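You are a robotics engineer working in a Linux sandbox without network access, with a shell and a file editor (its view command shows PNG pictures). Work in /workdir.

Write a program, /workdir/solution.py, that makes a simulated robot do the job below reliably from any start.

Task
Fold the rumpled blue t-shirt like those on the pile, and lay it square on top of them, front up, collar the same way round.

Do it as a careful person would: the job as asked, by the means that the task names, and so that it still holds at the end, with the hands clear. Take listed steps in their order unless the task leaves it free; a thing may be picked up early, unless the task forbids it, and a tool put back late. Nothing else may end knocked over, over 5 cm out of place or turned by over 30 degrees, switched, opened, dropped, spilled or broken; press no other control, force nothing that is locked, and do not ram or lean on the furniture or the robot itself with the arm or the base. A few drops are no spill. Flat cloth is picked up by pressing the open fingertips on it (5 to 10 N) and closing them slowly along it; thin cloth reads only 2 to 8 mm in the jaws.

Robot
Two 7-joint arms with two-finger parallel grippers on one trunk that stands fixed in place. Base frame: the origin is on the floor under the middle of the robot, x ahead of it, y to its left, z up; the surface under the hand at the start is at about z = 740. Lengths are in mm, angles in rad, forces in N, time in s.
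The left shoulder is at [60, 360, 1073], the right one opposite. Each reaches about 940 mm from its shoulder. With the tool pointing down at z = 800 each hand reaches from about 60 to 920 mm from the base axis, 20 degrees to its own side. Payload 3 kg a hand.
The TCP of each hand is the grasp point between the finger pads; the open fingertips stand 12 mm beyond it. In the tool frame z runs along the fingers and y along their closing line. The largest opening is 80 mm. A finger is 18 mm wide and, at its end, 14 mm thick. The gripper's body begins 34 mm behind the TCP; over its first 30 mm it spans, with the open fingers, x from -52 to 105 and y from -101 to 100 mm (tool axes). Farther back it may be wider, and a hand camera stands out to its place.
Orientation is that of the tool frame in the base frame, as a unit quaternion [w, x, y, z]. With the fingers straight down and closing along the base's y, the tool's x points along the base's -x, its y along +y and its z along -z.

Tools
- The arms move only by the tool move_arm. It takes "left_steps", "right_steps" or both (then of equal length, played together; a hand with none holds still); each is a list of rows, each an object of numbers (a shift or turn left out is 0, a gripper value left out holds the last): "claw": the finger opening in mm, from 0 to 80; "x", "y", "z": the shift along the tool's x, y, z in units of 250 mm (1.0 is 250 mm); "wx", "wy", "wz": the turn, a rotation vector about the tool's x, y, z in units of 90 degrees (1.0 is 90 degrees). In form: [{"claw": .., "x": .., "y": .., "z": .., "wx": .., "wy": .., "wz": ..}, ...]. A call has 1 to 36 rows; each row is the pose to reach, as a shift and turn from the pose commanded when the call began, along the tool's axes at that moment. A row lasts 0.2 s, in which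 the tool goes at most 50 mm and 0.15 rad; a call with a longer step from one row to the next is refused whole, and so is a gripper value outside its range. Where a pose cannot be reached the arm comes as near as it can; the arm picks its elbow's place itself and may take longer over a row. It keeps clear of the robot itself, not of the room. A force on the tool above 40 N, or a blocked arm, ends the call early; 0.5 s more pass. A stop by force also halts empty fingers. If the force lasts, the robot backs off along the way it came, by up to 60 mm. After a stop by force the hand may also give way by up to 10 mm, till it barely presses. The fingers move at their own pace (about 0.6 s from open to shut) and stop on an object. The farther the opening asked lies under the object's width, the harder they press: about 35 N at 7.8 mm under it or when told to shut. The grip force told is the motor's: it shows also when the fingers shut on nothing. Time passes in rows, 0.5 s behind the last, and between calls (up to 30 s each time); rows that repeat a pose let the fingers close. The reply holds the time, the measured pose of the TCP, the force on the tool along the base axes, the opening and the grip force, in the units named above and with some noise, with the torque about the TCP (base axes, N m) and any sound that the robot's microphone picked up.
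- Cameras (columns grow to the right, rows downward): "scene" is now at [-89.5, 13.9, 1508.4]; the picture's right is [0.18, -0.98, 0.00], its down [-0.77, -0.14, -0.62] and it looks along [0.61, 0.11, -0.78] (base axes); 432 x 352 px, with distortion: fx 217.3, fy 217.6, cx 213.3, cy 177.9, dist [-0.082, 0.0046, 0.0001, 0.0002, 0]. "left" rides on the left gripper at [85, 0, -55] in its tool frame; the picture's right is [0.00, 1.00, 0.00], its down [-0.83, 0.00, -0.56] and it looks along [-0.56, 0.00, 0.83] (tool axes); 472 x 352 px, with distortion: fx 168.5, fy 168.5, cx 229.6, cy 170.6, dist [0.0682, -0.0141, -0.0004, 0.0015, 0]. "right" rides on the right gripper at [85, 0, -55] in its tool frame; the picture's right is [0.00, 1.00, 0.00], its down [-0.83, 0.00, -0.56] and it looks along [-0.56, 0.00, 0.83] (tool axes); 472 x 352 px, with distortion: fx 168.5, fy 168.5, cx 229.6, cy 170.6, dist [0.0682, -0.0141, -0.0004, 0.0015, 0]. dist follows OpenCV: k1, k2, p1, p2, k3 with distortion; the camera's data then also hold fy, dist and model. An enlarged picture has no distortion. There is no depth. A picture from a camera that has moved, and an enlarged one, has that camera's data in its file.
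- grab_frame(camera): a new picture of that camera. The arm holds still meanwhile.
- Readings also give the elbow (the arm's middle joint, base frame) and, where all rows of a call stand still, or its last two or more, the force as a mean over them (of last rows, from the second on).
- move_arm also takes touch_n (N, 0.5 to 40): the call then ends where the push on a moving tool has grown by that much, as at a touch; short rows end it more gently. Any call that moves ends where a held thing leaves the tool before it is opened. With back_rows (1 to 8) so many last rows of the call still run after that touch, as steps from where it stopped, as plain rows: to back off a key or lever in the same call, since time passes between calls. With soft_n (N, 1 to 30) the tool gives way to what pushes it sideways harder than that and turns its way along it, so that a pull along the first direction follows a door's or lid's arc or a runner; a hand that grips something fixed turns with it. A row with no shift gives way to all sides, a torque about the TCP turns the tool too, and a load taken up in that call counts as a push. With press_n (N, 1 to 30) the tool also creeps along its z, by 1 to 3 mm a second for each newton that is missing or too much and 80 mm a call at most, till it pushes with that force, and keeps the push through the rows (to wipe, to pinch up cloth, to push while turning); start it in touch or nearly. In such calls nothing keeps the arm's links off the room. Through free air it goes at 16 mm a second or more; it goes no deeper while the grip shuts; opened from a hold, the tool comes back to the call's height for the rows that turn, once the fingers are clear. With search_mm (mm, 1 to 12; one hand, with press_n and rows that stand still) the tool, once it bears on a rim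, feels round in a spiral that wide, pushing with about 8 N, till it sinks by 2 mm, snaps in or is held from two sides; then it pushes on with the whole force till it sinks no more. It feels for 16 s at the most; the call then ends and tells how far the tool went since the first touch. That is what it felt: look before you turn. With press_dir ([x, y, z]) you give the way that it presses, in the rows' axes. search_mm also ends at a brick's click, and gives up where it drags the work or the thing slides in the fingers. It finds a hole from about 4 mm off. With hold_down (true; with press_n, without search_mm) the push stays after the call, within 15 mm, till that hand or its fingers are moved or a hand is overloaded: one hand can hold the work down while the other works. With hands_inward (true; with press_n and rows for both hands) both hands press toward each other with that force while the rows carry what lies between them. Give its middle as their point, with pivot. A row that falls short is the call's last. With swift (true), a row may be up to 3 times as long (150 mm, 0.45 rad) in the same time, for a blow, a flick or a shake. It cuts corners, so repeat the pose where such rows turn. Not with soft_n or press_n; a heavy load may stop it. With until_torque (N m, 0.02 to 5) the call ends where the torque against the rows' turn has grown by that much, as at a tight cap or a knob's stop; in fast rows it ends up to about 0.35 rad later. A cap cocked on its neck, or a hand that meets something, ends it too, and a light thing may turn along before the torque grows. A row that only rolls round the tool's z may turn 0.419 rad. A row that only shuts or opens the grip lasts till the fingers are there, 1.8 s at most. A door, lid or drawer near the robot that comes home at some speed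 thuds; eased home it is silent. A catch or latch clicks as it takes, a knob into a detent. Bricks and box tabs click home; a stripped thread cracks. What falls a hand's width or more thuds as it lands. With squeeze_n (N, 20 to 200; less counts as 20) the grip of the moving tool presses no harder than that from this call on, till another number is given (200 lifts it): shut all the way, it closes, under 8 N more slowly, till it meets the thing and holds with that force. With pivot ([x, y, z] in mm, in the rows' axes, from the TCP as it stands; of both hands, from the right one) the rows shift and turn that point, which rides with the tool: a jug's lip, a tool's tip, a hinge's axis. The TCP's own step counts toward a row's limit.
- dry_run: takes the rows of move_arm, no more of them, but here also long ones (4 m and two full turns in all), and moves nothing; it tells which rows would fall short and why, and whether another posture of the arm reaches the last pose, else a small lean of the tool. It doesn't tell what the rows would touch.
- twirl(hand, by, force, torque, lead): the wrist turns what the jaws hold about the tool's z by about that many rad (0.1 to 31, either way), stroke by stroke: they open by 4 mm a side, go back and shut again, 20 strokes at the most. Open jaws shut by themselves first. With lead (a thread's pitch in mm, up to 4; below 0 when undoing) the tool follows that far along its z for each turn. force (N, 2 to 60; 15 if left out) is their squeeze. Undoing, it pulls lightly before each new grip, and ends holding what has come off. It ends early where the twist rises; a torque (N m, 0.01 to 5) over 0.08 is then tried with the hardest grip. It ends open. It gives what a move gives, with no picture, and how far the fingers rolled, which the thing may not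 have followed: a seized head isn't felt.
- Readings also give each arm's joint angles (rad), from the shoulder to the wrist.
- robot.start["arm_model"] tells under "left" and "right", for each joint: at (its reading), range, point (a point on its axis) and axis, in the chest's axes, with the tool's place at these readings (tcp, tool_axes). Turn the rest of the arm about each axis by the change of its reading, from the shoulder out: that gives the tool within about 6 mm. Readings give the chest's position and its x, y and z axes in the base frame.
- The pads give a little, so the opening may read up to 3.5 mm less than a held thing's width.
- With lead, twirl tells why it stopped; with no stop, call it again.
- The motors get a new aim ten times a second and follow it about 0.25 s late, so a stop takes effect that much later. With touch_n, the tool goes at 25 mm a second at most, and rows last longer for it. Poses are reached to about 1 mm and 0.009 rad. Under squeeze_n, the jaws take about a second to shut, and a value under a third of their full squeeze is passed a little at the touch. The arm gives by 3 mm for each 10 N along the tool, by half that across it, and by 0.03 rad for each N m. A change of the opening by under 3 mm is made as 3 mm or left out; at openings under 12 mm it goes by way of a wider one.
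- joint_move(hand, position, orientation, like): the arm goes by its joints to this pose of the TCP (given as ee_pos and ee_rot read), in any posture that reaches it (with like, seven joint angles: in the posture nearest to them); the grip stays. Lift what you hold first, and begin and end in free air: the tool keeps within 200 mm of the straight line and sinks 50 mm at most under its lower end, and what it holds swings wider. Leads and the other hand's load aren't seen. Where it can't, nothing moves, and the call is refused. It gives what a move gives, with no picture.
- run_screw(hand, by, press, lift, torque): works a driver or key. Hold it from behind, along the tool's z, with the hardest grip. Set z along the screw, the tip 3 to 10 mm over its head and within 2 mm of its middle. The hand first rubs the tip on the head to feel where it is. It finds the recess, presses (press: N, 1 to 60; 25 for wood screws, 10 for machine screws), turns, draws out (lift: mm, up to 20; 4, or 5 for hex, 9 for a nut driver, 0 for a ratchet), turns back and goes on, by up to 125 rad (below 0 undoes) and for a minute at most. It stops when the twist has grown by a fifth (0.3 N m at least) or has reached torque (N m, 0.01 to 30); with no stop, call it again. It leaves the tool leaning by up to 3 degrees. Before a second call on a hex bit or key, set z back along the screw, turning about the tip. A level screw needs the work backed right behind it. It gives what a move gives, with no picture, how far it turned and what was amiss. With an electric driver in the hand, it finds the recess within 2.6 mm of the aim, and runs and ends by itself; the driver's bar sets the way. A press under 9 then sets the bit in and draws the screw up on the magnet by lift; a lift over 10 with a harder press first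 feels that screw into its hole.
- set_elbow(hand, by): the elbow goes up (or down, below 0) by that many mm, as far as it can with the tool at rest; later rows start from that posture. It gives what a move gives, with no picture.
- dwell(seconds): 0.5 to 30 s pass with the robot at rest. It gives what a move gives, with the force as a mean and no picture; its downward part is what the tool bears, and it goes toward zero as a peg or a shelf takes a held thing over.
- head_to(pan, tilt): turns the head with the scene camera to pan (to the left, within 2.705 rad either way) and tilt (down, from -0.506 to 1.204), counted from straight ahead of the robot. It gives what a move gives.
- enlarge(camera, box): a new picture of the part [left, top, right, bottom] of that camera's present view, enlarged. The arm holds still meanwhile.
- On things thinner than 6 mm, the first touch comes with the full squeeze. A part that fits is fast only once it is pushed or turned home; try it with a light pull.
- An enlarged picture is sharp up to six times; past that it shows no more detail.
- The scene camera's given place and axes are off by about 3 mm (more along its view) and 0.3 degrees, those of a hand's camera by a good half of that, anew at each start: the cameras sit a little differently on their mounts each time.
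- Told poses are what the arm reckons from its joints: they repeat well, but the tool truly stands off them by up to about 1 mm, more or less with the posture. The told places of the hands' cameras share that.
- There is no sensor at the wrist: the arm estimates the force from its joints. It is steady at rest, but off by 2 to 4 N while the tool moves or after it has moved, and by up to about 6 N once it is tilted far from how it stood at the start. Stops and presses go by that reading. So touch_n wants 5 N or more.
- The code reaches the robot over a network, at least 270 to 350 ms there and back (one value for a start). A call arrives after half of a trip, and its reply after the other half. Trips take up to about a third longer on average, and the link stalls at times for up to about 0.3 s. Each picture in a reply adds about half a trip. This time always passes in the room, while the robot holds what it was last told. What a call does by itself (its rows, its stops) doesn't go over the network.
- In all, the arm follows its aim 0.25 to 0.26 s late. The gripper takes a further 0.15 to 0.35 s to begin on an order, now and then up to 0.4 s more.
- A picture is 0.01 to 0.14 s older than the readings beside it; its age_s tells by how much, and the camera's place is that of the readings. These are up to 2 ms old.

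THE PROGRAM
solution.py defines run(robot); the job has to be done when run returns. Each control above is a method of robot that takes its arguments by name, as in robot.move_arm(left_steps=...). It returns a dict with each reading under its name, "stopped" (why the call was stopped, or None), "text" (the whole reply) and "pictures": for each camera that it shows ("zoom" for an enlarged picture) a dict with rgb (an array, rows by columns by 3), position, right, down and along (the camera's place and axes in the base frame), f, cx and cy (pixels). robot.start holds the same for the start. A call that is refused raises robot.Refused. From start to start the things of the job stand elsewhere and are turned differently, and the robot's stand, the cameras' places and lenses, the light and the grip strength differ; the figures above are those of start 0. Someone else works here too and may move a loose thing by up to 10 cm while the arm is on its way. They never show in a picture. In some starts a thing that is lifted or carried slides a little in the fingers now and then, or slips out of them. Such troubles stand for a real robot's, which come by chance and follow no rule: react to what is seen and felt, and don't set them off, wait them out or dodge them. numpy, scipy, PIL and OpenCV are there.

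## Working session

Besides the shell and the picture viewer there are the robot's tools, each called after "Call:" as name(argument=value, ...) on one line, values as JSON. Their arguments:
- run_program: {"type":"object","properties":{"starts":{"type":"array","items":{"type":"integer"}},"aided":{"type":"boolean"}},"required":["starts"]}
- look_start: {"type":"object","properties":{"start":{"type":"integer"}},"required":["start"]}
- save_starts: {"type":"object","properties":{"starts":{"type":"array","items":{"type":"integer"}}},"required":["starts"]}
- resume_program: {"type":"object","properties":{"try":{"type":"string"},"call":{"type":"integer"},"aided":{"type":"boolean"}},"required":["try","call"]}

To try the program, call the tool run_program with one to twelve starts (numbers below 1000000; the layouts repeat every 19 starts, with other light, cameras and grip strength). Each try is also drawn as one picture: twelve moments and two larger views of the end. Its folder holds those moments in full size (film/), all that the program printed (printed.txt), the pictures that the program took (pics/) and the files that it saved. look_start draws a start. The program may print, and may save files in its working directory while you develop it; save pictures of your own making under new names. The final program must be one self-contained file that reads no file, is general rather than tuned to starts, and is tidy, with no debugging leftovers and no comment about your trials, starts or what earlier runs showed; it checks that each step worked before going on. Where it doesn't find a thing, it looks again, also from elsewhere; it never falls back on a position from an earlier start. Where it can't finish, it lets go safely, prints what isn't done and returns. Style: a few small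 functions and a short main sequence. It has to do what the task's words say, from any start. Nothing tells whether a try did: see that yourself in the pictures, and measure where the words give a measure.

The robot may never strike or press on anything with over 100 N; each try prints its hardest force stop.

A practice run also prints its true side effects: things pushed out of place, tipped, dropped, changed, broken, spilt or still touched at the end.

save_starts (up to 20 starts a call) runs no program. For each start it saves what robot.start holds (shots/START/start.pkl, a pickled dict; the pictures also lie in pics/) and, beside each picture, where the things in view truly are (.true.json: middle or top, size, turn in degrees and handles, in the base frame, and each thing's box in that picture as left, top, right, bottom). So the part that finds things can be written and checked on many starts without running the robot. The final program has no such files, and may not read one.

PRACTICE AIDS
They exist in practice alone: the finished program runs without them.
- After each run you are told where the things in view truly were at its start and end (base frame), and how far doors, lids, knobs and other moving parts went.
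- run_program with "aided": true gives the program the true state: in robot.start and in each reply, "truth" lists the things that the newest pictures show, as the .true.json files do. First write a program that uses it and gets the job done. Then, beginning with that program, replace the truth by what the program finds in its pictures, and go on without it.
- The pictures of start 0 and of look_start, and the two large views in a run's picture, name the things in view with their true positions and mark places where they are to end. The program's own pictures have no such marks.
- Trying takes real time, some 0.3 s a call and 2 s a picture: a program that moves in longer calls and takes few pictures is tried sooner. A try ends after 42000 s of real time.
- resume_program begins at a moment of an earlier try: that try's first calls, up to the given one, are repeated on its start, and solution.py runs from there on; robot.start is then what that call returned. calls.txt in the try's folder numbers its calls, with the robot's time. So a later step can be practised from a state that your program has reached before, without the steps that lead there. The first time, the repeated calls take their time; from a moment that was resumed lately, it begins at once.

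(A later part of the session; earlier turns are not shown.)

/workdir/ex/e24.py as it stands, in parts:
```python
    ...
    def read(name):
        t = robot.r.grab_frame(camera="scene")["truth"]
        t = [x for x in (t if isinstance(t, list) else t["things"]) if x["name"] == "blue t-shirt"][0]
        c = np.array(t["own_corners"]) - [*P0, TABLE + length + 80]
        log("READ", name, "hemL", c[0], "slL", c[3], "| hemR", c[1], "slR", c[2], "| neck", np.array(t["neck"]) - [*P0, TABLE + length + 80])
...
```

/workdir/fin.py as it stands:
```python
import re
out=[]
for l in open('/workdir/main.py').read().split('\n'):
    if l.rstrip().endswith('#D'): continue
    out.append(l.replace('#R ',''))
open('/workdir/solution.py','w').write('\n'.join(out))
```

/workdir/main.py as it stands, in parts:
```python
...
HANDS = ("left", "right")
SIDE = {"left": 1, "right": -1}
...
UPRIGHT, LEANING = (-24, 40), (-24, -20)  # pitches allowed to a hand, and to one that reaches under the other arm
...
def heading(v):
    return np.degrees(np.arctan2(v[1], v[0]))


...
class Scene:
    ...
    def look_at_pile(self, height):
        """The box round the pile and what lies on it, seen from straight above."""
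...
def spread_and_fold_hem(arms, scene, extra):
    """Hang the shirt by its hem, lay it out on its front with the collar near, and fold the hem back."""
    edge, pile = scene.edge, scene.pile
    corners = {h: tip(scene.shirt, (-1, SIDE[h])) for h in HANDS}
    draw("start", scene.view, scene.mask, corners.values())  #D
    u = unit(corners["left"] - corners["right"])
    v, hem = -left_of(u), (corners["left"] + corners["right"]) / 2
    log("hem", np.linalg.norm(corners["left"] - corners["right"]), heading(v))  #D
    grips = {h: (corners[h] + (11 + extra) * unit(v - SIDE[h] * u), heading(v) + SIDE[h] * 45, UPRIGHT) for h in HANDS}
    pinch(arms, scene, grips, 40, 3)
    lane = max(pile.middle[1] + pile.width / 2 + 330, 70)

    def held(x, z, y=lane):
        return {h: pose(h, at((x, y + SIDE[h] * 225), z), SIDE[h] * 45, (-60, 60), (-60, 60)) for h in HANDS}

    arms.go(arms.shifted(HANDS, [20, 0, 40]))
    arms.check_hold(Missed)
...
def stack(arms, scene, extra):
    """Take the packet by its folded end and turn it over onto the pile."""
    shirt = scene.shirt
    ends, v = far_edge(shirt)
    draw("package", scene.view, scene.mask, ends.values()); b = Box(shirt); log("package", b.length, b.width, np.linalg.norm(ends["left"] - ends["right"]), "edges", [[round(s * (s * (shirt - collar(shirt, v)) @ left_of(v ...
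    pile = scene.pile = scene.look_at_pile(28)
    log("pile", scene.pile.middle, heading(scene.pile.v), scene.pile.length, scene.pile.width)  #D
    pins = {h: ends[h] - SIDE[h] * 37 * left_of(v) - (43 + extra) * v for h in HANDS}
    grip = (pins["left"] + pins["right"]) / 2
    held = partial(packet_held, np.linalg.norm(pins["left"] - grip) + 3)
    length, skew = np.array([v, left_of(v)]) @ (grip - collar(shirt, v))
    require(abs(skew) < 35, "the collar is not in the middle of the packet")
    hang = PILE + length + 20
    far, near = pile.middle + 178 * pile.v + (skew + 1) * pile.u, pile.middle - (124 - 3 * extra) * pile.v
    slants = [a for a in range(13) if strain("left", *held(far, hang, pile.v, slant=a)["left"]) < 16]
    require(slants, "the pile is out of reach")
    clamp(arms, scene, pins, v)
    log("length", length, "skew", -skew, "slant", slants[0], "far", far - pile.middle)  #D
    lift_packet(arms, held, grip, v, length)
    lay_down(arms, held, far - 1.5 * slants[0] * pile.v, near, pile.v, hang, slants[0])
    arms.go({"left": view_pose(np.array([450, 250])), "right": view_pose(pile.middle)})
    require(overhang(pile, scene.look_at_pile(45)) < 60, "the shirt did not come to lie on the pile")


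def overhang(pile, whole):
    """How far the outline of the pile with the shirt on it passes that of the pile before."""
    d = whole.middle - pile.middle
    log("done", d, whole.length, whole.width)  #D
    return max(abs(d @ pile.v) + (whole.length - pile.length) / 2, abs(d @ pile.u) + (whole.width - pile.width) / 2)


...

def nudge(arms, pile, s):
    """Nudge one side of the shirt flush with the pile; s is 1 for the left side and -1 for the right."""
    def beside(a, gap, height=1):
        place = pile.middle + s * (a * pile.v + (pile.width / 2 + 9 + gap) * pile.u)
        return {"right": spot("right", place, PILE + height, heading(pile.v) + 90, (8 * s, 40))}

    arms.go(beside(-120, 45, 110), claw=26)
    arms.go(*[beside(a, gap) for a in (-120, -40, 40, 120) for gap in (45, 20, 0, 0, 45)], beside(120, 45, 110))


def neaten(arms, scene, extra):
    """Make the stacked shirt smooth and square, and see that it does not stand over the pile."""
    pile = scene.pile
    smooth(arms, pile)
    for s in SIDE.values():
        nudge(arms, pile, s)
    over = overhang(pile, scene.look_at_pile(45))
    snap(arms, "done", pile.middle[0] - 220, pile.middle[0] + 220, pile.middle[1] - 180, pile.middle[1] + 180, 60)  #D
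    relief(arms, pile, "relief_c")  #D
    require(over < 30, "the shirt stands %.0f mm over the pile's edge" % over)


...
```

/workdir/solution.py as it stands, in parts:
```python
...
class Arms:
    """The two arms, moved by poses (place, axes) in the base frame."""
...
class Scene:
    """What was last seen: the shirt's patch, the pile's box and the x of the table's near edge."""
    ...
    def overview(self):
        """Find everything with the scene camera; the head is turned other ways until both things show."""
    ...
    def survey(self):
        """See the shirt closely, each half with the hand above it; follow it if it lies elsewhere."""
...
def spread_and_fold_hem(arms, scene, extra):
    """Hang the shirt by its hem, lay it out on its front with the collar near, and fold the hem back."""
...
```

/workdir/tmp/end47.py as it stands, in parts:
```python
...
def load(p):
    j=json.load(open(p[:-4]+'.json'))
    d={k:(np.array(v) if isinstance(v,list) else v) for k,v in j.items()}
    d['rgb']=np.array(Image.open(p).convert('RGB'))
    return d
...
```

Call:
run_program(starts=[236,237,238,239,240,241,242,243,244,245])

```text
start 236: the program ran to its end; ended at 257 s after 105 calls; force stops 0; side effects: none; picture: runs/081_start236/film.png
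truly, at the start (base frame, mm): blue t-shirt middle [556.0, 86.0, 751.0], its own corners (two of the hem, then the upper outer ends) [[331.0, 337.0, 742.0], [297.0, -103.0, 741.0], [672.0, -183.0, 763.0], [720.0, 305.0, 741.0]], the middle of its top edge [713.0, 59.0, 742.0], 55% lying open; folded blue t-shirt middle [474.0, -384.0, 769.0], turned -89.0 degrees; folded blue t-shirt middle [491.0, -379.0, 749.0], turned -91.0 degrees
truly, at the end (base frame, mm): blue t-shirt middle [469.0, -369.0, 792.0], its own corners (two of the hem, then the upper outer ends) [[542.0, -322.0, 781.0], [560.0, -457.0, 792.0], [508.0, -447.0, 780.0], [534.0, -342.0, 781.0]], the middle of its top edge [662.0, -367.0, 776.0], 28% lying open; folded blue t-shirt middle [474.0, -384.0, 769.0], turned -89.0 degrees; folded blue t-shirt middle [491.0, -379.0, 749.0], turned -91.0 degrees
The shirt lies folded on the pile.

start 237: the program ran to its end; ended at 256 s after 105 calls; force stops 0; side effects: none; picture: runs/081_start237/film.png
truly, at the start (base frame, mm): blue t-shirt middle [554.0, 72.0, 751.0], its own corners (two of the hem, then the upper outer ends) [[311.0, 306.0, 742.0], [309.0, -135.0, 741.0], [688.0, -188.0, 762.0], [702.0, 302.0, 741.0]], the middle of its top edge [712.0, 56.0, 742.0], 56% lying open; folded blue t-shirt middle [474.0, -384.0, 769.0], turned -89.0 degrees; folded blue t-shirt middle [491.0, -379.0, 749.0], turned -91.0 degrees
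truly, at the end (base frame, mm): blue t-shirt middle [452.0, -371.0, 791.0], its own corners (two of the hem, then the upper outer ends) [[534.0, -312.0, 784.0], [526.0, -441.0, 784.0], [505.0, -389.0, 783.0], [532.0, -338.0, 780.0]], the middle of its top edge [644.0, -365.0, 781.0], 29% lying open; folded blue t-shirt middle [474.0, -384.0, 769.0], turned -89.0 degrees; folded blue t-shirt middle [491.0, -379.0, 749.0], turned -91.0 degrees
The shirt lies folded on the pile.

start 238: the program ran to its end; ended at 252 s after 105 calls; force stops 0; side effects: none; picture: runs/081_start238/film.png
truly, at the start (base frame, mm): blue t-shirt middle [682.0, 77.0, 751.0], its own corners (two of the hem, then the upper outer ends) [[425.0, 295.0, 742.0], [452.0, -146.0, 741.0], [834.0, -173.0, 762.0], [814.0, 317.0, 741.0]], the middle of its top edge [841.0, 72.0, 742.0], 56% lying open; folded blue t-shirt middle [574.0, -384.0, 769.0], turned -89.0 degrees; folded blue t-shirt middle [591.0, -379.0, 749.0], turned -91.0 degrees
truly, at the end (base frame, mm): blue t-shirt middle [563.0, -381.0, 792.0], its own corners (two of the hem, then the upper outer ends) [[629.0, -350.0, 787.0], [659.0, -458.0, 792.0], [615.0, -458.0, 780.0], [614.0, -370.0, 780.0]], the middle of its top edge [762.0, -387.0, 778.0], 28% lying open; folded blue t-shirt middle [574.0, -384.0, 769.0], turned -89.0 degrees; folded blue t-shirt middle [591.0, -379.0, 749.0], turned -91.0 degrees
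The shirt lies folded on the pile.

start 239: the program ran to its end; ended at 35 s after 18 calls; force stops 0; side effects: none; picture: runs/081_start239/film.png
truly, at the start (base frame, mm): blue t-shirt middle [534.0, -46.0, 751.0], its own corners (two of the hem, then the upper outer ends) [[284.0, 180.0, 742.0], [296.0, -261.0, 741.0], [676.0, -305.0, 760.0], [674.0, 189.0, 741.0]], the middle of its top edge [692.0, -57.0, 742.0], 56% lying open; folded blue t-shirt middle [474.0, -484.0, 769.0], turned -89.0 degrees; folded blue t-shirt middle [491.0, -479.0, 749.0], turned -91.0 degrees
truly, at the end (base frame, mm): blue t-shirt middle [473.0, -27.0, 754.0], its own corners (two of the hem, then the upper outer ends) [[535.0, 148.0, 787.0], [535.0, -221.0, 776.0], [429.0, -201.0, 742.0], [492.0, 179.0, 741.0]], the middle of its top edge [261.0, 26.0, 742.0], 41% lying open; folded blue t-shirt middle [474.0, -484.0, 769.0], turned -89.0 degrees; folded blue t-shirt middle [491.0, -479.0, 749.0], turned -91.0 degrees
Not done: lay the shirt out and fold its hem; fold its left side; fold its right side; lay it on the pile; make it smooth and square. Stopped because a hand fell 28 mm short of its place.

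start 240: the program ran to its end; ended at 300 s after 119 calls; force stops 0; side effects: none; picture: runs/081_start240/film.png
truly, at the start (base frame, mm): blue t-shirt middle [573.0, -21.0, 751.0], its own corners (two of the hem, then the upper outer ends) [[324.0, 207.0, 742.0], [333.0, -235.0, 741.0], [714.0, -278.0, 762.0], [715.0, 213.0, 741.0]], the middle of its top edge [731.0, -33.0, 742.0], 56% lying open; folded blue t-shirt middle [474.0, -484.0, 769.0], turned -89.0 degrees; folded blue t-shirt middle [491.0, -479.0, 749.0], turned -91.0 degrees
truly, at the end (base frame, mm): blue t-shirt middle [452.0, -486.0, 792.0], its own corners (two of the hem, then the upper outer ends) [[509.0, -452.0, 784.0], [518.0, -530.0, 786.0], [475.0, -531.0, 781.0], [525.0, -486.0, 781.0]], the middle of its top edge [650.0, -481.0, 781.0], 29% lying open; folded blue t-shirt middle [474.0, -484.0, 769.0], turned -89.0 degrees; folded blue t-shirt middle [491.0, -479.0, 749.0], turned -91.0 degrees
The shirt lies folded on the pile.

start 241: the program ran to its end; ended at 246 s after 105 calls; force stops 0; side effects: none; picture: runs/081_start241/film.png
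truly, at the start (base frame, mm): blue t-shirt middle [622.0, -20.0, 751.0], its own corners (two of the hem, then the upper outer ends) [[361.0, 193.0, 742.0], [395.0, -247.0, 741.0], [778.0, -268.0, 763.0], [750.0, 222.0, 741.0]], the middle of its top edge [781.0, -23.0, 742.0], 56% lying open; folded blue t-shirt middle [524.0, -484.0, 769.0], turned -89.0 degrees; folded blue t-shirt middle [541.0, -479.0, 749.0], turned -91.0 degrees
truly, at the end (base frame, mm): blue t-shirt middle [505.0, -478.0, 791.0], its own corners (two of the hem, then the upper outer ends) [[583.0, -444.0, 781.0], [609.0, -551.0, 791.0], [547.0, -515.0, 780.0], [545.0, -466.0, 787.0]], the middle of its top edge [695.0, -471.0, 781.0], 29% lying open; folded blue t-shirt middle [524.0, -484.0, 769.0], turned -89.0 degrees; folded blue t-shirt middle [541.0, -479.0, 749.0], turned -91.0 degrees
The shirt lies folded on the pile.

start 242: the program ran to its end; ended at 248 s after 105 calls; force stops 0; side effects: none; picture: runs/081_start242/film.png
truly, at the start (base frame, mm): blue t-shirt middle [550.0, 163.0, 751.0], its own corners (two of the hem, then the upper outer ends) [[289.0, 376.0, 742.0], [323.0, -64.0, 741.0], [705.0, -86.0, 763.0], [679.0, 404.0, 741.0]], the middle of its top edge [709.0, 160.0, 742.0], 55% lying open; folded blue t-shirt middle [474.0, -334.0, 769.0], turned -89.0 degrees; folded blue t-shirt middle [491.0, -329.0, 749.0], turned -91.0 degrees
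truly, at the end (base frame, mm): blue t-shirt middle [455.0, -327.0, 792.0], its own corners (two of the hem, then the upper outer ends) [[507.0, -217.0, 790.0], [538.0, -405.0, 803.0], [509.0, -398.0, 780.0], [487.0, -277.0, 783.0]], the middle of its top edge [651.0, -332.0, 781.0], 29% lying open; folded blue t-shirt middle [473.0, -335.0, 769.0], turned -89.0 degrees; folded blue t-shirt middle [491.0, -329.0, 749.0], turned -91.0 degrees
The shirt lies folded on the pile.

start 243: the program ran to its end; ended at 264 s after 105 calls; force stops 0; side effects: none; picture: runs/081_start243/film.png
truly, at the start (base frame, mm): blue t-shirt middle [610.0, 40.0, 751.0], its own corners (two of the hem, then the upper outer ends) [[360.0, 267.0, 742.0], [371.0, -174.0, 741.0], [752.0, -216.0, 763.0], [751.0, 274.0, 741.0]], the middle of its top edge [768.0, 29.0, 742.0], 56% lying open; folded blue t-shirt middle [524.0, -434.0, 769.0], turned -89.0 degrees; folded blue t-shirt middle [541.0, -429.0, 749.0], turned -91.0 degrees
truly, at the end (base frame, mm): blue t-shirt middle [496.0, -431.0, 791.0], its own corners (two of the hem, then the upper outer ends) [[561.0, -409.0, 794.0], [586.0, -503.0, 797.0], [564.0, -474.0, 780.0], [563.0, -443.0, 782.0]], the middle of its top edge [692.0, -435.0, 781.0], 28% lying open; folded blue t-shirt middle [524.0, -434.0, 769.0], turned -89.0 degrees; folded blue t-shirt middle [541.0, -429.0, 749.0], turned -91.0 degrees
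The shirt lies folded on the pile.

start 244: the program ran to its end; ended at 260 s after 105 calls; force stops 0; side effects: none; picture: runs/081_start244/film.png
truly, at the start (base frame, mm): blue t-shirt middle [563.0, 74.0, 751.0], its own corners (two of the hem, then the upper outer ends) [[299.0, 283.0, 742.0], [339.0, -156.0, 741.0], [722.0, -173.0, 763.0], [688.0, 316.0, 741.0]], the middle of its top edge [722.0, 72.0, 742.0], 56% lying open; folded blue t-shirt middle [474.0, -434.0, 769.0], turned -89.0 degrees; folded blue t-shirt middle [491.0, -429.0, 749.0], turned -91.0 degrees
truly, at the end (base frame, mm): blue t-shirt middle [465.0, -439.0, 792.0], its own corners (two of the hem, then the upper outer ends) [[528.0, -388.0, 785.0], [554.0, -483.0, 797.0], [521.0, -508.0, 780.0], [536.0, -442.0, 788.0]], the middle of its top edge [651.0, -438.0, 781.0], 27% lying open; folded blue t-shirt middle [474.0, -434.0, 769.0], turned -89.0 degrees; folded blue t-shirt middle [491.0, -429.0, 749.0], turned -91.0 degrees
The shirt lies folded on the pile.

start 245: the program ran to its end; ended at 248 s after 105 calls; force stops 0; side effects: none; picture: runs/081_start245/film.png
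truly, at the start (base frame, mm): blue t-shirt middle [561.0, -9.0, 751.0], its own corners (two of the hem, then the upper outer ends) [[301.0, 205.0, 742.0], [333.0, -235.0, 741.0], [716.0, -258.0, 762.0], [690.0, 232.0, 741.0]], the middle of its top edge [720.0, -13.0, 742.0], 55% lying open; folded blue t-shirt middle [474.0, -484.0, 769.0], turned -89.0 degrees; folded blue t-shirt middle [491.0, -479.0, 749.0], turned -91.0 degrees
truly, at the end (base frame, mm): blue t-shirt middle [464.0, -488.0, 792.0], its own corners (two of the hem, then the upper outer ends) [[517.0, -470.0, 800.0], [557.0, -552.0, 795.0], [506.0, -520.0, 780.0], [523.0, -501.0, 787.0]], the middle of its top edge [663.0, -479.0, 777.0], 28% lying open; folded blue t-shirt middle [474.0, -484.0, 769.0], turned -89.0 degrees; folded blue t-shirt middle [491.0, -479.0, 749.0], turned -91.0 degrees
The shirt lies folded on the pile.
```

```bash
cd /workdir && python3 tmp/end47.py 081 tmp/out.png 236 237 238 240 241 242 243 244 245; cut -c1-400 runs/081_start239/calls.txt; cat runs/081_start239/printed.txt
```

```text
1 1.2 s move_arm
2 1.6 s grab_frame
3 3.7 s move_arm
4 4.1 s grab_frame
5 4.7 s grab_frame
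6 7.6 s move_arm
7 8.0 s grab_frame
8 8.6 s grab_frame
9 12.3 s move_arm
10 15.8 s move_arm
11 17.4 s move_arm
12 18.5 s move_arm
13 24.4 s move_arm
14 25.5 s move_arm
15 28.3 s move_arm
16 31.2 s move_arm
17 32.9 s move_arm
18 34.5 s move_arm
Not done: lay the shirt out and fold its hem; fold its left side; fold its right side; lay it on the pile; make it smooth and square. Stopped because a hand fell 28 mm short of its place.
```

View /workdir/tmp/out.png

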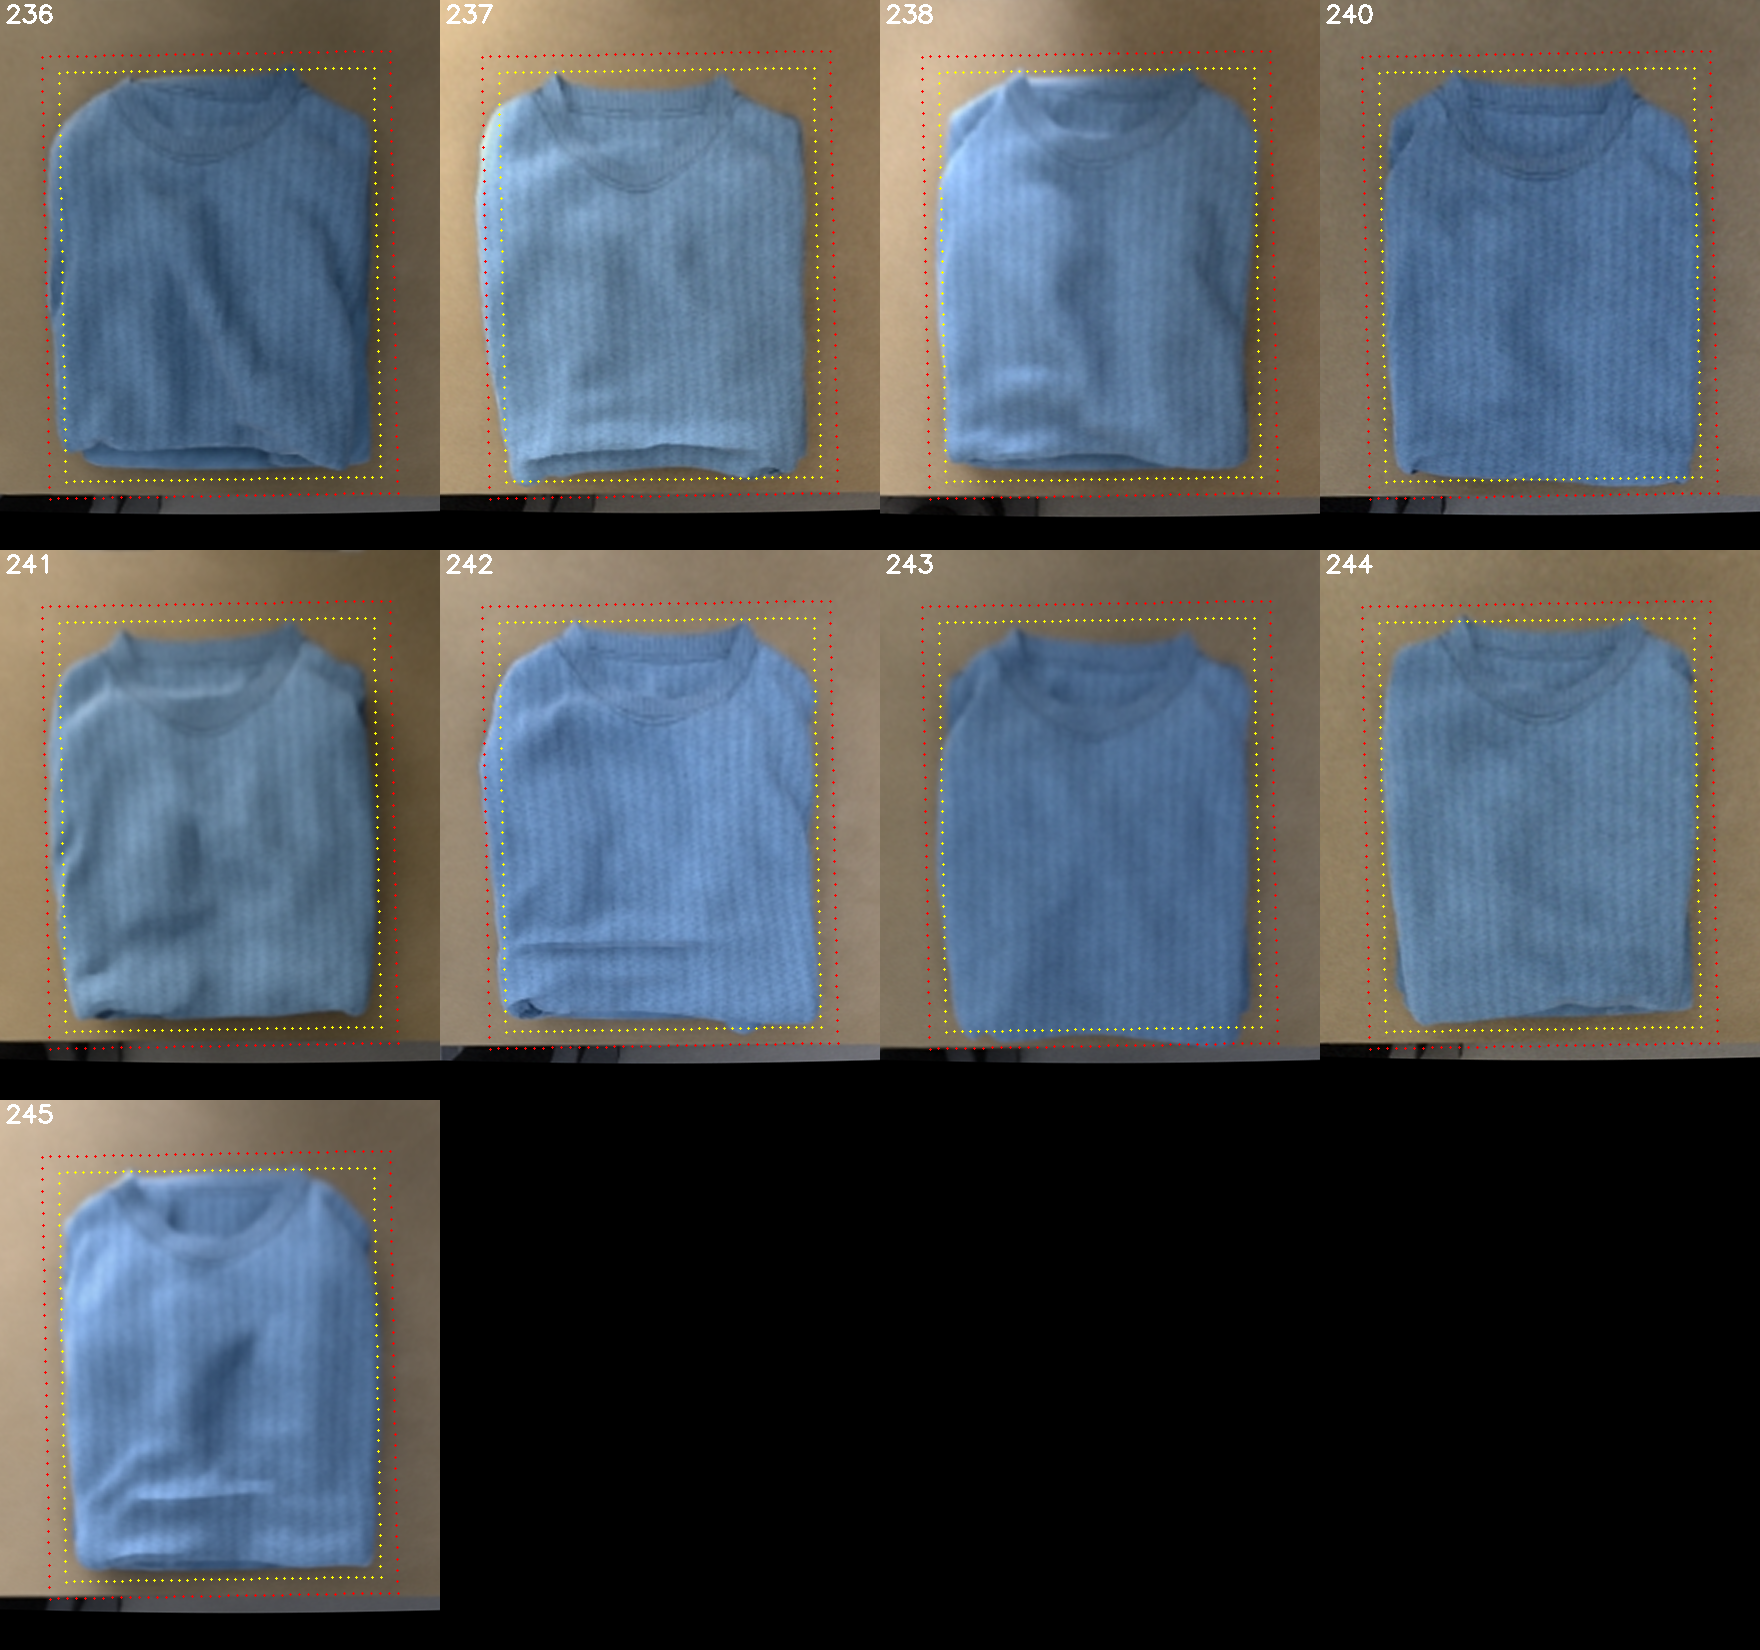

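View /workdir/runs/081_start239/film.png

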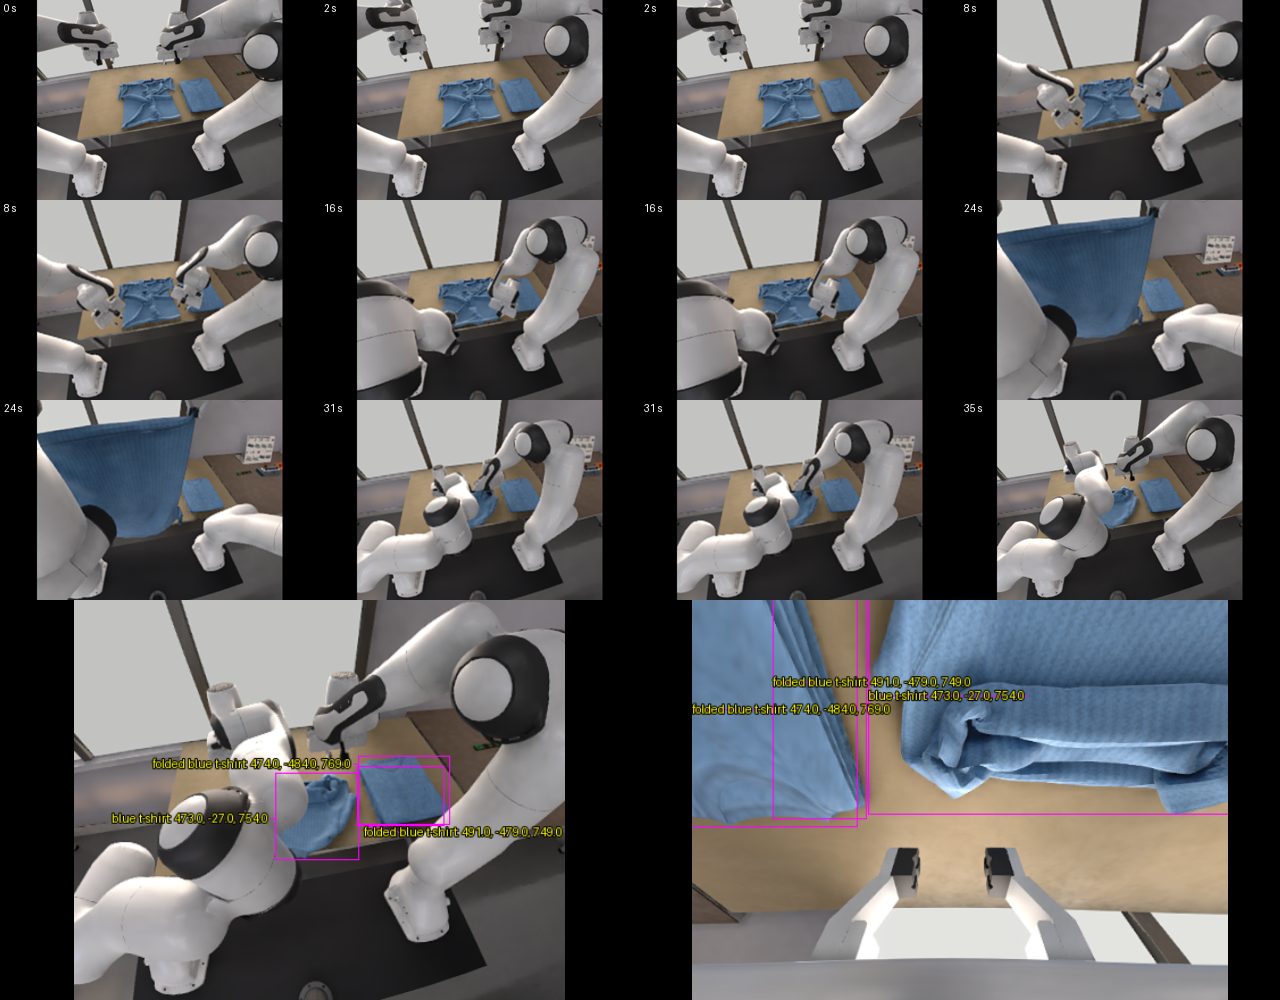

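```bash
cd /workdir && cat > ex/e82.py <<'E'

def run(robot):
    arms = Arms(robot); scene = Scene(arms)
    play = arms.play
    def logged(tracks, *a, **k):
        try:
            play(tracks, *a, **k)
        finally:
            s = arms.state
            print(round(s["clock"],1), "L", np.round(s["left_ee_pos"]), np.round(s["left_joint angles"], 2), np.round(s["left_elbow"]), "R", np.round(s["right_joint angles"], 2), s["stopped"], s["text"].split("out of reach")[-1][:200] if "out of reach" in s["text"] else "")
    arms.play = logged
    print([j["range"] for j in robot.start["arm_model"]["left"]["joints"]] if "arm_model" in robot.start else "")
    scene.overview(); scene.survey()
    try:
        spread_and_fold_hem(arms, scene, 0)
    except Failed as e:
        print("FAILED", e)
E
python3 - <<'E'
import pickle,glob
d=pickle.load(open(sorted(glob.glob('/workdir/shots/*/start.pkl'))[0],'rb'))
print(d['arm_model']['left'])
E
sed -i '/print(\[j\["range"\]/d' ex/e82.py; cat ex/final_081.py ex/e82.py > solution.py; python3 -m py_compile solution.py
```

```text
{'at': [0.20857, -0.15097, 0.10489, 2.46039, 0.02129, 0.83165, 0.29845], 'range': [[-2.86234, 2.86234], [-1.72788, 1.72788], [-2.86234, 2.86234], [0.10472, 3.03687], [-2.86234, 2.86234], [-0.57596, 3.12414], [-3.64774, 2.07694]], 'point': [[60.0, 360.0, 0.0], [60.0, 360.0, 0.0], [13.5, 369.8, 312.4], [91.1, 344.6, 324.7], [414.9, 243.3, 127.0], [414.9, 243.3, 127.0], [499.0, 217.4, 20.0]], 'axis': [[0.0, 0.0, -1.0], [0.2071, 0.9783, 0.0], [0.1471, -0.0311, -0.9886], [0.3073, 0.9515, 0.0157], [-0.7064, 0.217, 0.6738], [0.2936, 0.9559, 0.0], [0.0001, 0.0, 1.0]], 'slides': [False, False, False, False, False, False, False], 'tcp': [499.0, 217.4, -80.0], 'tool_axes': [[-1.0, -0.0004, 0.0001], [-0.0004, 1.0, 0.0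], [-0.0001, 0.0, -1.0]]}
```

Call:
resume_program(try="081_start239", call=2)

```text
start 239: the program ran to its end; ended at 29 s after 14 calls; force stops 0; side effects: ln tee is still touched; picture: runs/082_start239/film.png
truly, at the start (base frame, mm): blue t-shirt middle [534.0, -46.0, 751.0], its own corners (two of the hem, then the upper outer ends) [[284.0, 180.0, 742.0], [296.0, -261.0, 741.0], [676.0, -305.0, 760.0], [674.0, 189.0, 741.0]], the middle of its top edge [692.0, -57.0, 742.0], 56% lying open; folded blue t-shirt middle [474.0, -484.0, 769.0], turned -89.0 degrees; folded blue t-shirt middle [491.0, -479.0, 749.0], turned -91.0 degrees
truly, at the end (base frame, mm): blue t-shirt middle [226.0, 76.0, 1104.0], its own corners (two of the hem, then the upper outer ends) [[220.0, 316.0, 1408.0], [214.0, -164.0, 1422.0], [205.0, -194.0, 902.0], [223.0, 328.0, 908.0]], the middle of its top edge [227.0, 76.0, 798.0], 10% lying open
2.9 L [ 568.  250. 1125.] [0.16 0.04 0.04 1.83 0.05 1.52 0.18] [ 155.  342. 1385.] R [0.13 0.04 0.07 1.83 0.04 1.52 0.19] None 
5.3 L [ 490.  156. 1124.] [ 0.26 -0.1   0.14  2.01  0.11  1.47  0.38] [ 105.  336. 1396.] R [ 0.14 -0.18  0.09  2.1   0.08  1.48  0.22] None 
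9.2 L [280. 162. 865.] [ 0.32 -0.13  0.14  2.88  0.95  0.89  0.48] [  96.  337. 1397.] R [ 0.13 -0.16  0.03  2.89  0.62  0.94  0.39] None 
14.1 L [271. 153. 761.] [ 2.14  0.56 -0.83  2.9   0.56  0.11  1.6 ] [  -4.  147. 1312.] R [0.19 0.23 0.13 2.85 0.92 0.5  0.14] None 
17.5 L [273. 153. 760.] [ 2.12  0.56 -0.82  2.89  0.57  0.1   1.6 ] [  -2.  145. 1311.] R [0.19 0.25 0.13 2.84 0.94 0.49 0.13] None 
19.2 L [272. 154. 769.] [ 2.2   0.55 -0.9   2.91  0.56  0.14  1.6 ] [ -10.  154. 1316.] R [0.2  0.2  0.13 2.86 0.91 0.52 0.17] None 
20.2 L [292. 154. 809.] [ 2.47  0.53 -1.25  2.92  0.49  0.27  1.56] [ -33.  185. 1333.] R [0.19 0.05 0.07 2.87 0.72 0.64 0.33] None 
26.6 L [ 218.  297. 1431.] [ 2.04  1.04 -2.86  1.72  0.37  2.41  0.11] [ -25.  141. 1300.] R [ 0.17 -0.73  0.31  1.69  0.24  2.14  1.33] None , approached as far as the arm can: row 23 (row 23: joint 3 at its end (1 is at the shoulder); short by 4.0 mm and 0.0 rad)
right_ee_pos: [210.0, -154.8, 1431.0]
right_ee_rot: [0.002, 0.383, 0.924, 0.
28.4 L [ 217.  295. 1431.] [ 2.09  1.03 -2.86  1.72  0.36  2.41  0.15] [ -33.  148. 1303.] R [ 0.17 -0.74  0.31  1.69  0.25  2.15  1.33] None , approached as far as the arm can: row 1 (row 1: joint 3 at its end (1 is at the shoulder); short by 5.0 mm and 0.0 rad)
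right_ee_pos: [205.4, -154.5, 1431.4]
right_ee_rot: [0.002, 0.383, 0.924, 0.00
FAILED a hand fell 29 mm short of its place
```

```bash
cd /workdir && python3 - <<'E'
s=open('main.py').read()
s=s.replace("heading(v) + SIDE[h] * 45, UPRIGHT) for h in HANDS}","heading(v) + SIDE[h] * 45, (0, 40)) for h in HANDS}")
open('main.py','w').write(s)
E
python3 fin.py; diff solution.py ex/final_081.py; cp solution.py tmp/f.py; cat tmp/f.py ex/e82.py > solution.py; python3 tmp/stages.py 081 tmp/out.png 236 237 241 242 243 245
```

```text
405c405
<     grips = {h: (corners[h] + (11 + extra) * unit(v - SIDE[h] * u), heading(v) + SIDE[h] * 45, (0, 40)) for h in HANDS}
---
>     grips = {h: (corners[h] + (11 + extra) * unit(v - SIDE[h] * u), heading(v) + SIDE[h] * 45, UPRIGHT) for h in HANDS}
236 skew -5.0 len 369 w 260 v -1.0
237 skew -3.9 len 373 w 246 v -1.6
241 skew 2.6 len 367 w 264 v 1.4
242 skew -3.1 len 376 w 280 v 0.2
243 skew 11.3 len 376 w 237 v 2.6
245 skew 1.8 len 381 w 256 v -1.4
```

Call:
resume_program(try="081_start239", call=2)

```text
start 239: the program ran to its end; ended at 43 s after 22 calls; force stops 0; side effects: none; picture: runs/083_start239/film.png
truly, at the start (base frame, mm): blue t-shirt middle [534.0, -46.0, 751.0], its own corners (two of the hem, then the upper outer ends) [[284.0, 180.0, 742.0], [296.0, -261.0, 741.0], [676.0, -305.0, 760.0], [674.0, 189.0, 741.0]], the middle of its top edge [692.0, -57.0, 742.0], 56% lying open; folded blue t-shirt middle [474.0, -484.0, 769.0], turned -89.0 degrees; folded blue t-shirt middle [491.0, -479.0, 749.0], turned -91.0 degrees
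truly, at the end (base frame, mm): blue t-shirt middle [481.0, 68.0, 746.0], its own corners (two of the hem, then the upper outer ends) [[405.0, 314.0, 754.0], [390.0, -168.0, 747.0], [391.0, -204.0, 762.0], [386.0, 317.0, 746.0]], the middle of its top edge [284.0, 64.0, 742.0], 53% lying open
2.9 L [ 568.  250. 1125.] [0.16 0.04 0.04 1.83 0.05 1.52 0.18] [ 155.  342. 1385.] R [0.13 0.04 0.07 1.83 0.04 1.52 0.19] None 
5.3 L [ 490.  156. 1124.] [ 0.26 -0.1   0.14  2.01  0.11  1.47  0.38] [ 105.  336. 1396.] R [ 0.14 -0.18  0.09  2.1   0.08  1.48  0.22] None 
9.2 L [280. 161. 865.] [ 0.32 -0.13  0.14  2.88  0.95  0.89  0.48] [  95.  337. 1397.] R [ 0.13 -0.16  0.04  2.89  0.62  0.93  0.39] None 
12.3 L [278. 161. 761.] [0.43 0.26 0.24 2.8  1.26 0.42 0.25] [ 195.  277. 1359.] R [0.19 0.23 0.12 2.85 0.91 0.5  0.16] None 
15.8 L [278. 159. 759.] [0.43 0.26 0.26 2.8  1.3  0.4  0.22] [ 197.  275. 1357.] R [0.19 0.25 0.13 2.84 0.94 0.49 0.13] None 
17.4 L [276. 160. 768.] [0.43 0.22 0.25 2.82 1.26 0.42 0.27] [ 185.  280. 1364.] R [0.2  0.2  0.12 2.86 0.9  0.52 0.17] None 
18.7 L [296. 159. 809.] [0.42 0.06 0.2  2.84 1.01 0.52 0.49] [ 145.  304. 1383.] R [0.19 0.05 0.07 2.86 0.72 0.64 0.33] None 
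25.0 L [ 187.  295. 1431.] [ 0.1  -0.91  0.09  1.79  0.09  2.25  1.  ] [-138.  372. 1332.] R [ 0.18 -0.77  0.32  1.69  0.27  2.17  1.35] None 
29.7 L [ 778.  293. 1005.] [ 0.04  0.61  0.07  1.37 -0.04  1.16  0.9 ] [ 307.  344. 1286.] R [ 0.08  0.73  0.29  1.2  -0.2   1.24  1.15] None 
34.4 L [393. 295. 766.] [ 0.15  0.27  0.01  2.86 -0.11  0.01  1.06] [ 222.  335. 1355.] R [ 0.31  0.34  0.15  2.69 -0.42  0.13  1.65] None 
36.2 L [393. 295. 765.] [ 0.15  0.27  0.01  2.86 -0.11  0.01  1.06] [ 223.  334. 1355.] R [ 0.31  0.34  0.15  2.69 -0.41  0.14  1.65] None 
37.7 L [393. 296. 824.] [0.07 0.01 0.12 2.91 0.   0.22 0.98] [ 145.  344. 1388.] R [ 0.15  0.12  0.37  2.74 -0.17  0.3   1.46] None 
39.7 L [393. 270. 952.] [ 0.22 -0.43  0.05  2.86  0.03  0.72  0.24] [   3.  369. 1394.] R [ 0.17 -0.27  0.45  2.68  0.18  0.7   0.48] None 
41.8 L [ 510.  270. 1126.] [ 0.19 -0.14 -0.01  2.05  0.04  1.49  0.17] [  96.  354. 1398.] R [ 0.09 -0.01  0.34  1.91  0.11  1.48  0.4 ] None
```

View /workdir/tmp/out.png

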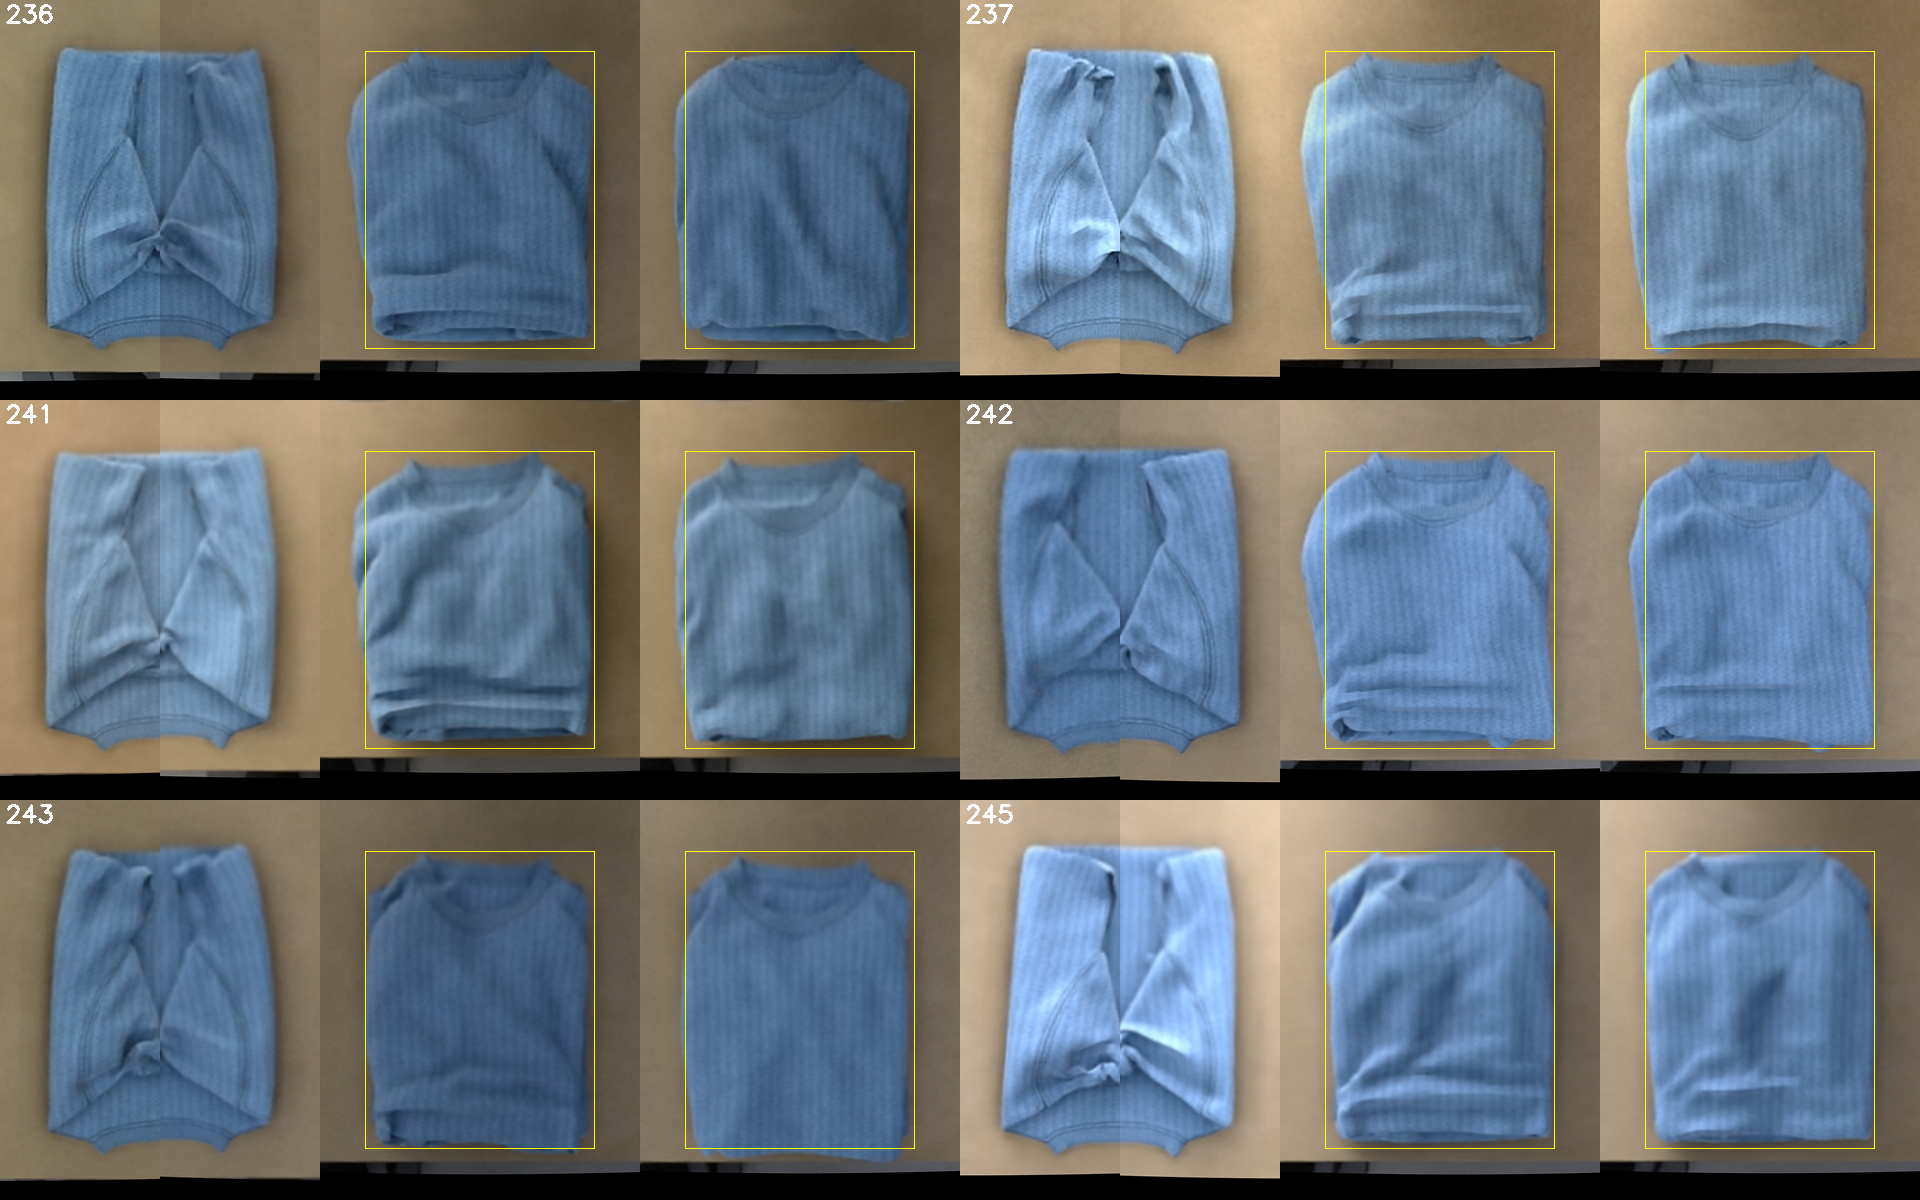

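```bash
cd /workdir && python3 - <<'E'
s=open('main.py').read()
s=s.replace("(skew + 1) * pile.u","(skew / 2 - 3) * pile.u")
s=s.replace('def nudge(arms, pile, s):\n    """Nudge one side of the shirt flush with the pile; s is 1 for the left side and -1 for the right."""',
 'def nudge(arms, pile, s, depth=0):\n    """Nudge one side of the shirt to that depth within the pile\'s edge; s is 1 for the left and -1 for the right."""')
s=s.replace("(pile.width / 2 + 9 + gap)","(pile.width / 2 + 9 - depth + gap)")
old="""    over = overhang(pile, scene.look_at_pile(45))
"""
new="""    whole = scene.look_at_pile(45)
    for s in SIDE.values():
        if s * (whole.middle - pile.middle) @ pile.u + (whole.width - pile.width) / 2 > 10:
            nudge(arms, pile, s, 10)
            whole = scene.look_at_pile(45)
    over = overhang(pile, whole)
"""
assert old in s
s=s.replace(old,new)
open('main.py','w').write(s)
E
python3 fin.py && python3 -m py_compile solution.py && grep -n "log(\|draw(\|snap(\|V\.\|#D\|#R" solution.py; diff solution.py ex/final_081.py; cp solution.py ex/final_084.py; cp main.py ex/main_084.py
```

```text
405c405
<     grips = {h: (corners[h] + (11 + extra) * unit(v - SIDE[h] * u), heading(v) + SIDE[h] * 45, (0, 40)) for h in HANDS}
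---
>     grips = {h: (corners[h] + (11 + extra) * unit(v - SIDE[h] * u), heading(v) + SIDE[h] * 45, UPRIGHT) for h in HANDS}
537c537
<     far, near = pile.middle + 178 * pile.v + (skew / 2 - 3) * pile.u, pile.middle - (124 - 3 * extra) * pile.v
---
>     far, near = pile.middle + 178 * pile.v + (skew + 1) * pile.u, pile.middle - (124 - 3 * extra) * pile.v
574,575c574,575
< def nudge(arms, pile, s, depth=0):
<     """Nudge one side of the shirt to that depth within the pile's edge; s is 1 for the left and -1 for the right."""
---
> def nudge(arms, pile, s):
>     """Nudge one side of the shirt flush with the pile; s is 1 for the left side and -1 for the right."""
577c577
<         place = pile.middle + s * (a * pile.v + (pile.width / 2 + 9 - depth + gap) * pile.u)
---
>         place = pile.middle + s * (a * pile.v + (pile.width / 2 + 9 + gap) * pile.u)
590,595c590
<     whole = scene.look_at_pile(45)
<     for s in SIDE.values():
<         if s * (whole.middle - pile.middle) @ pile.u + (whole.width - pile.width) / 2 > 10:
<             nudge(arms, pile, s, 10)
<             whole = scene.look_at_pile(45)
<     over = overhang(pile, whole)
---
>     over = overhang(pile, scene.look_at_pile(45))
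```

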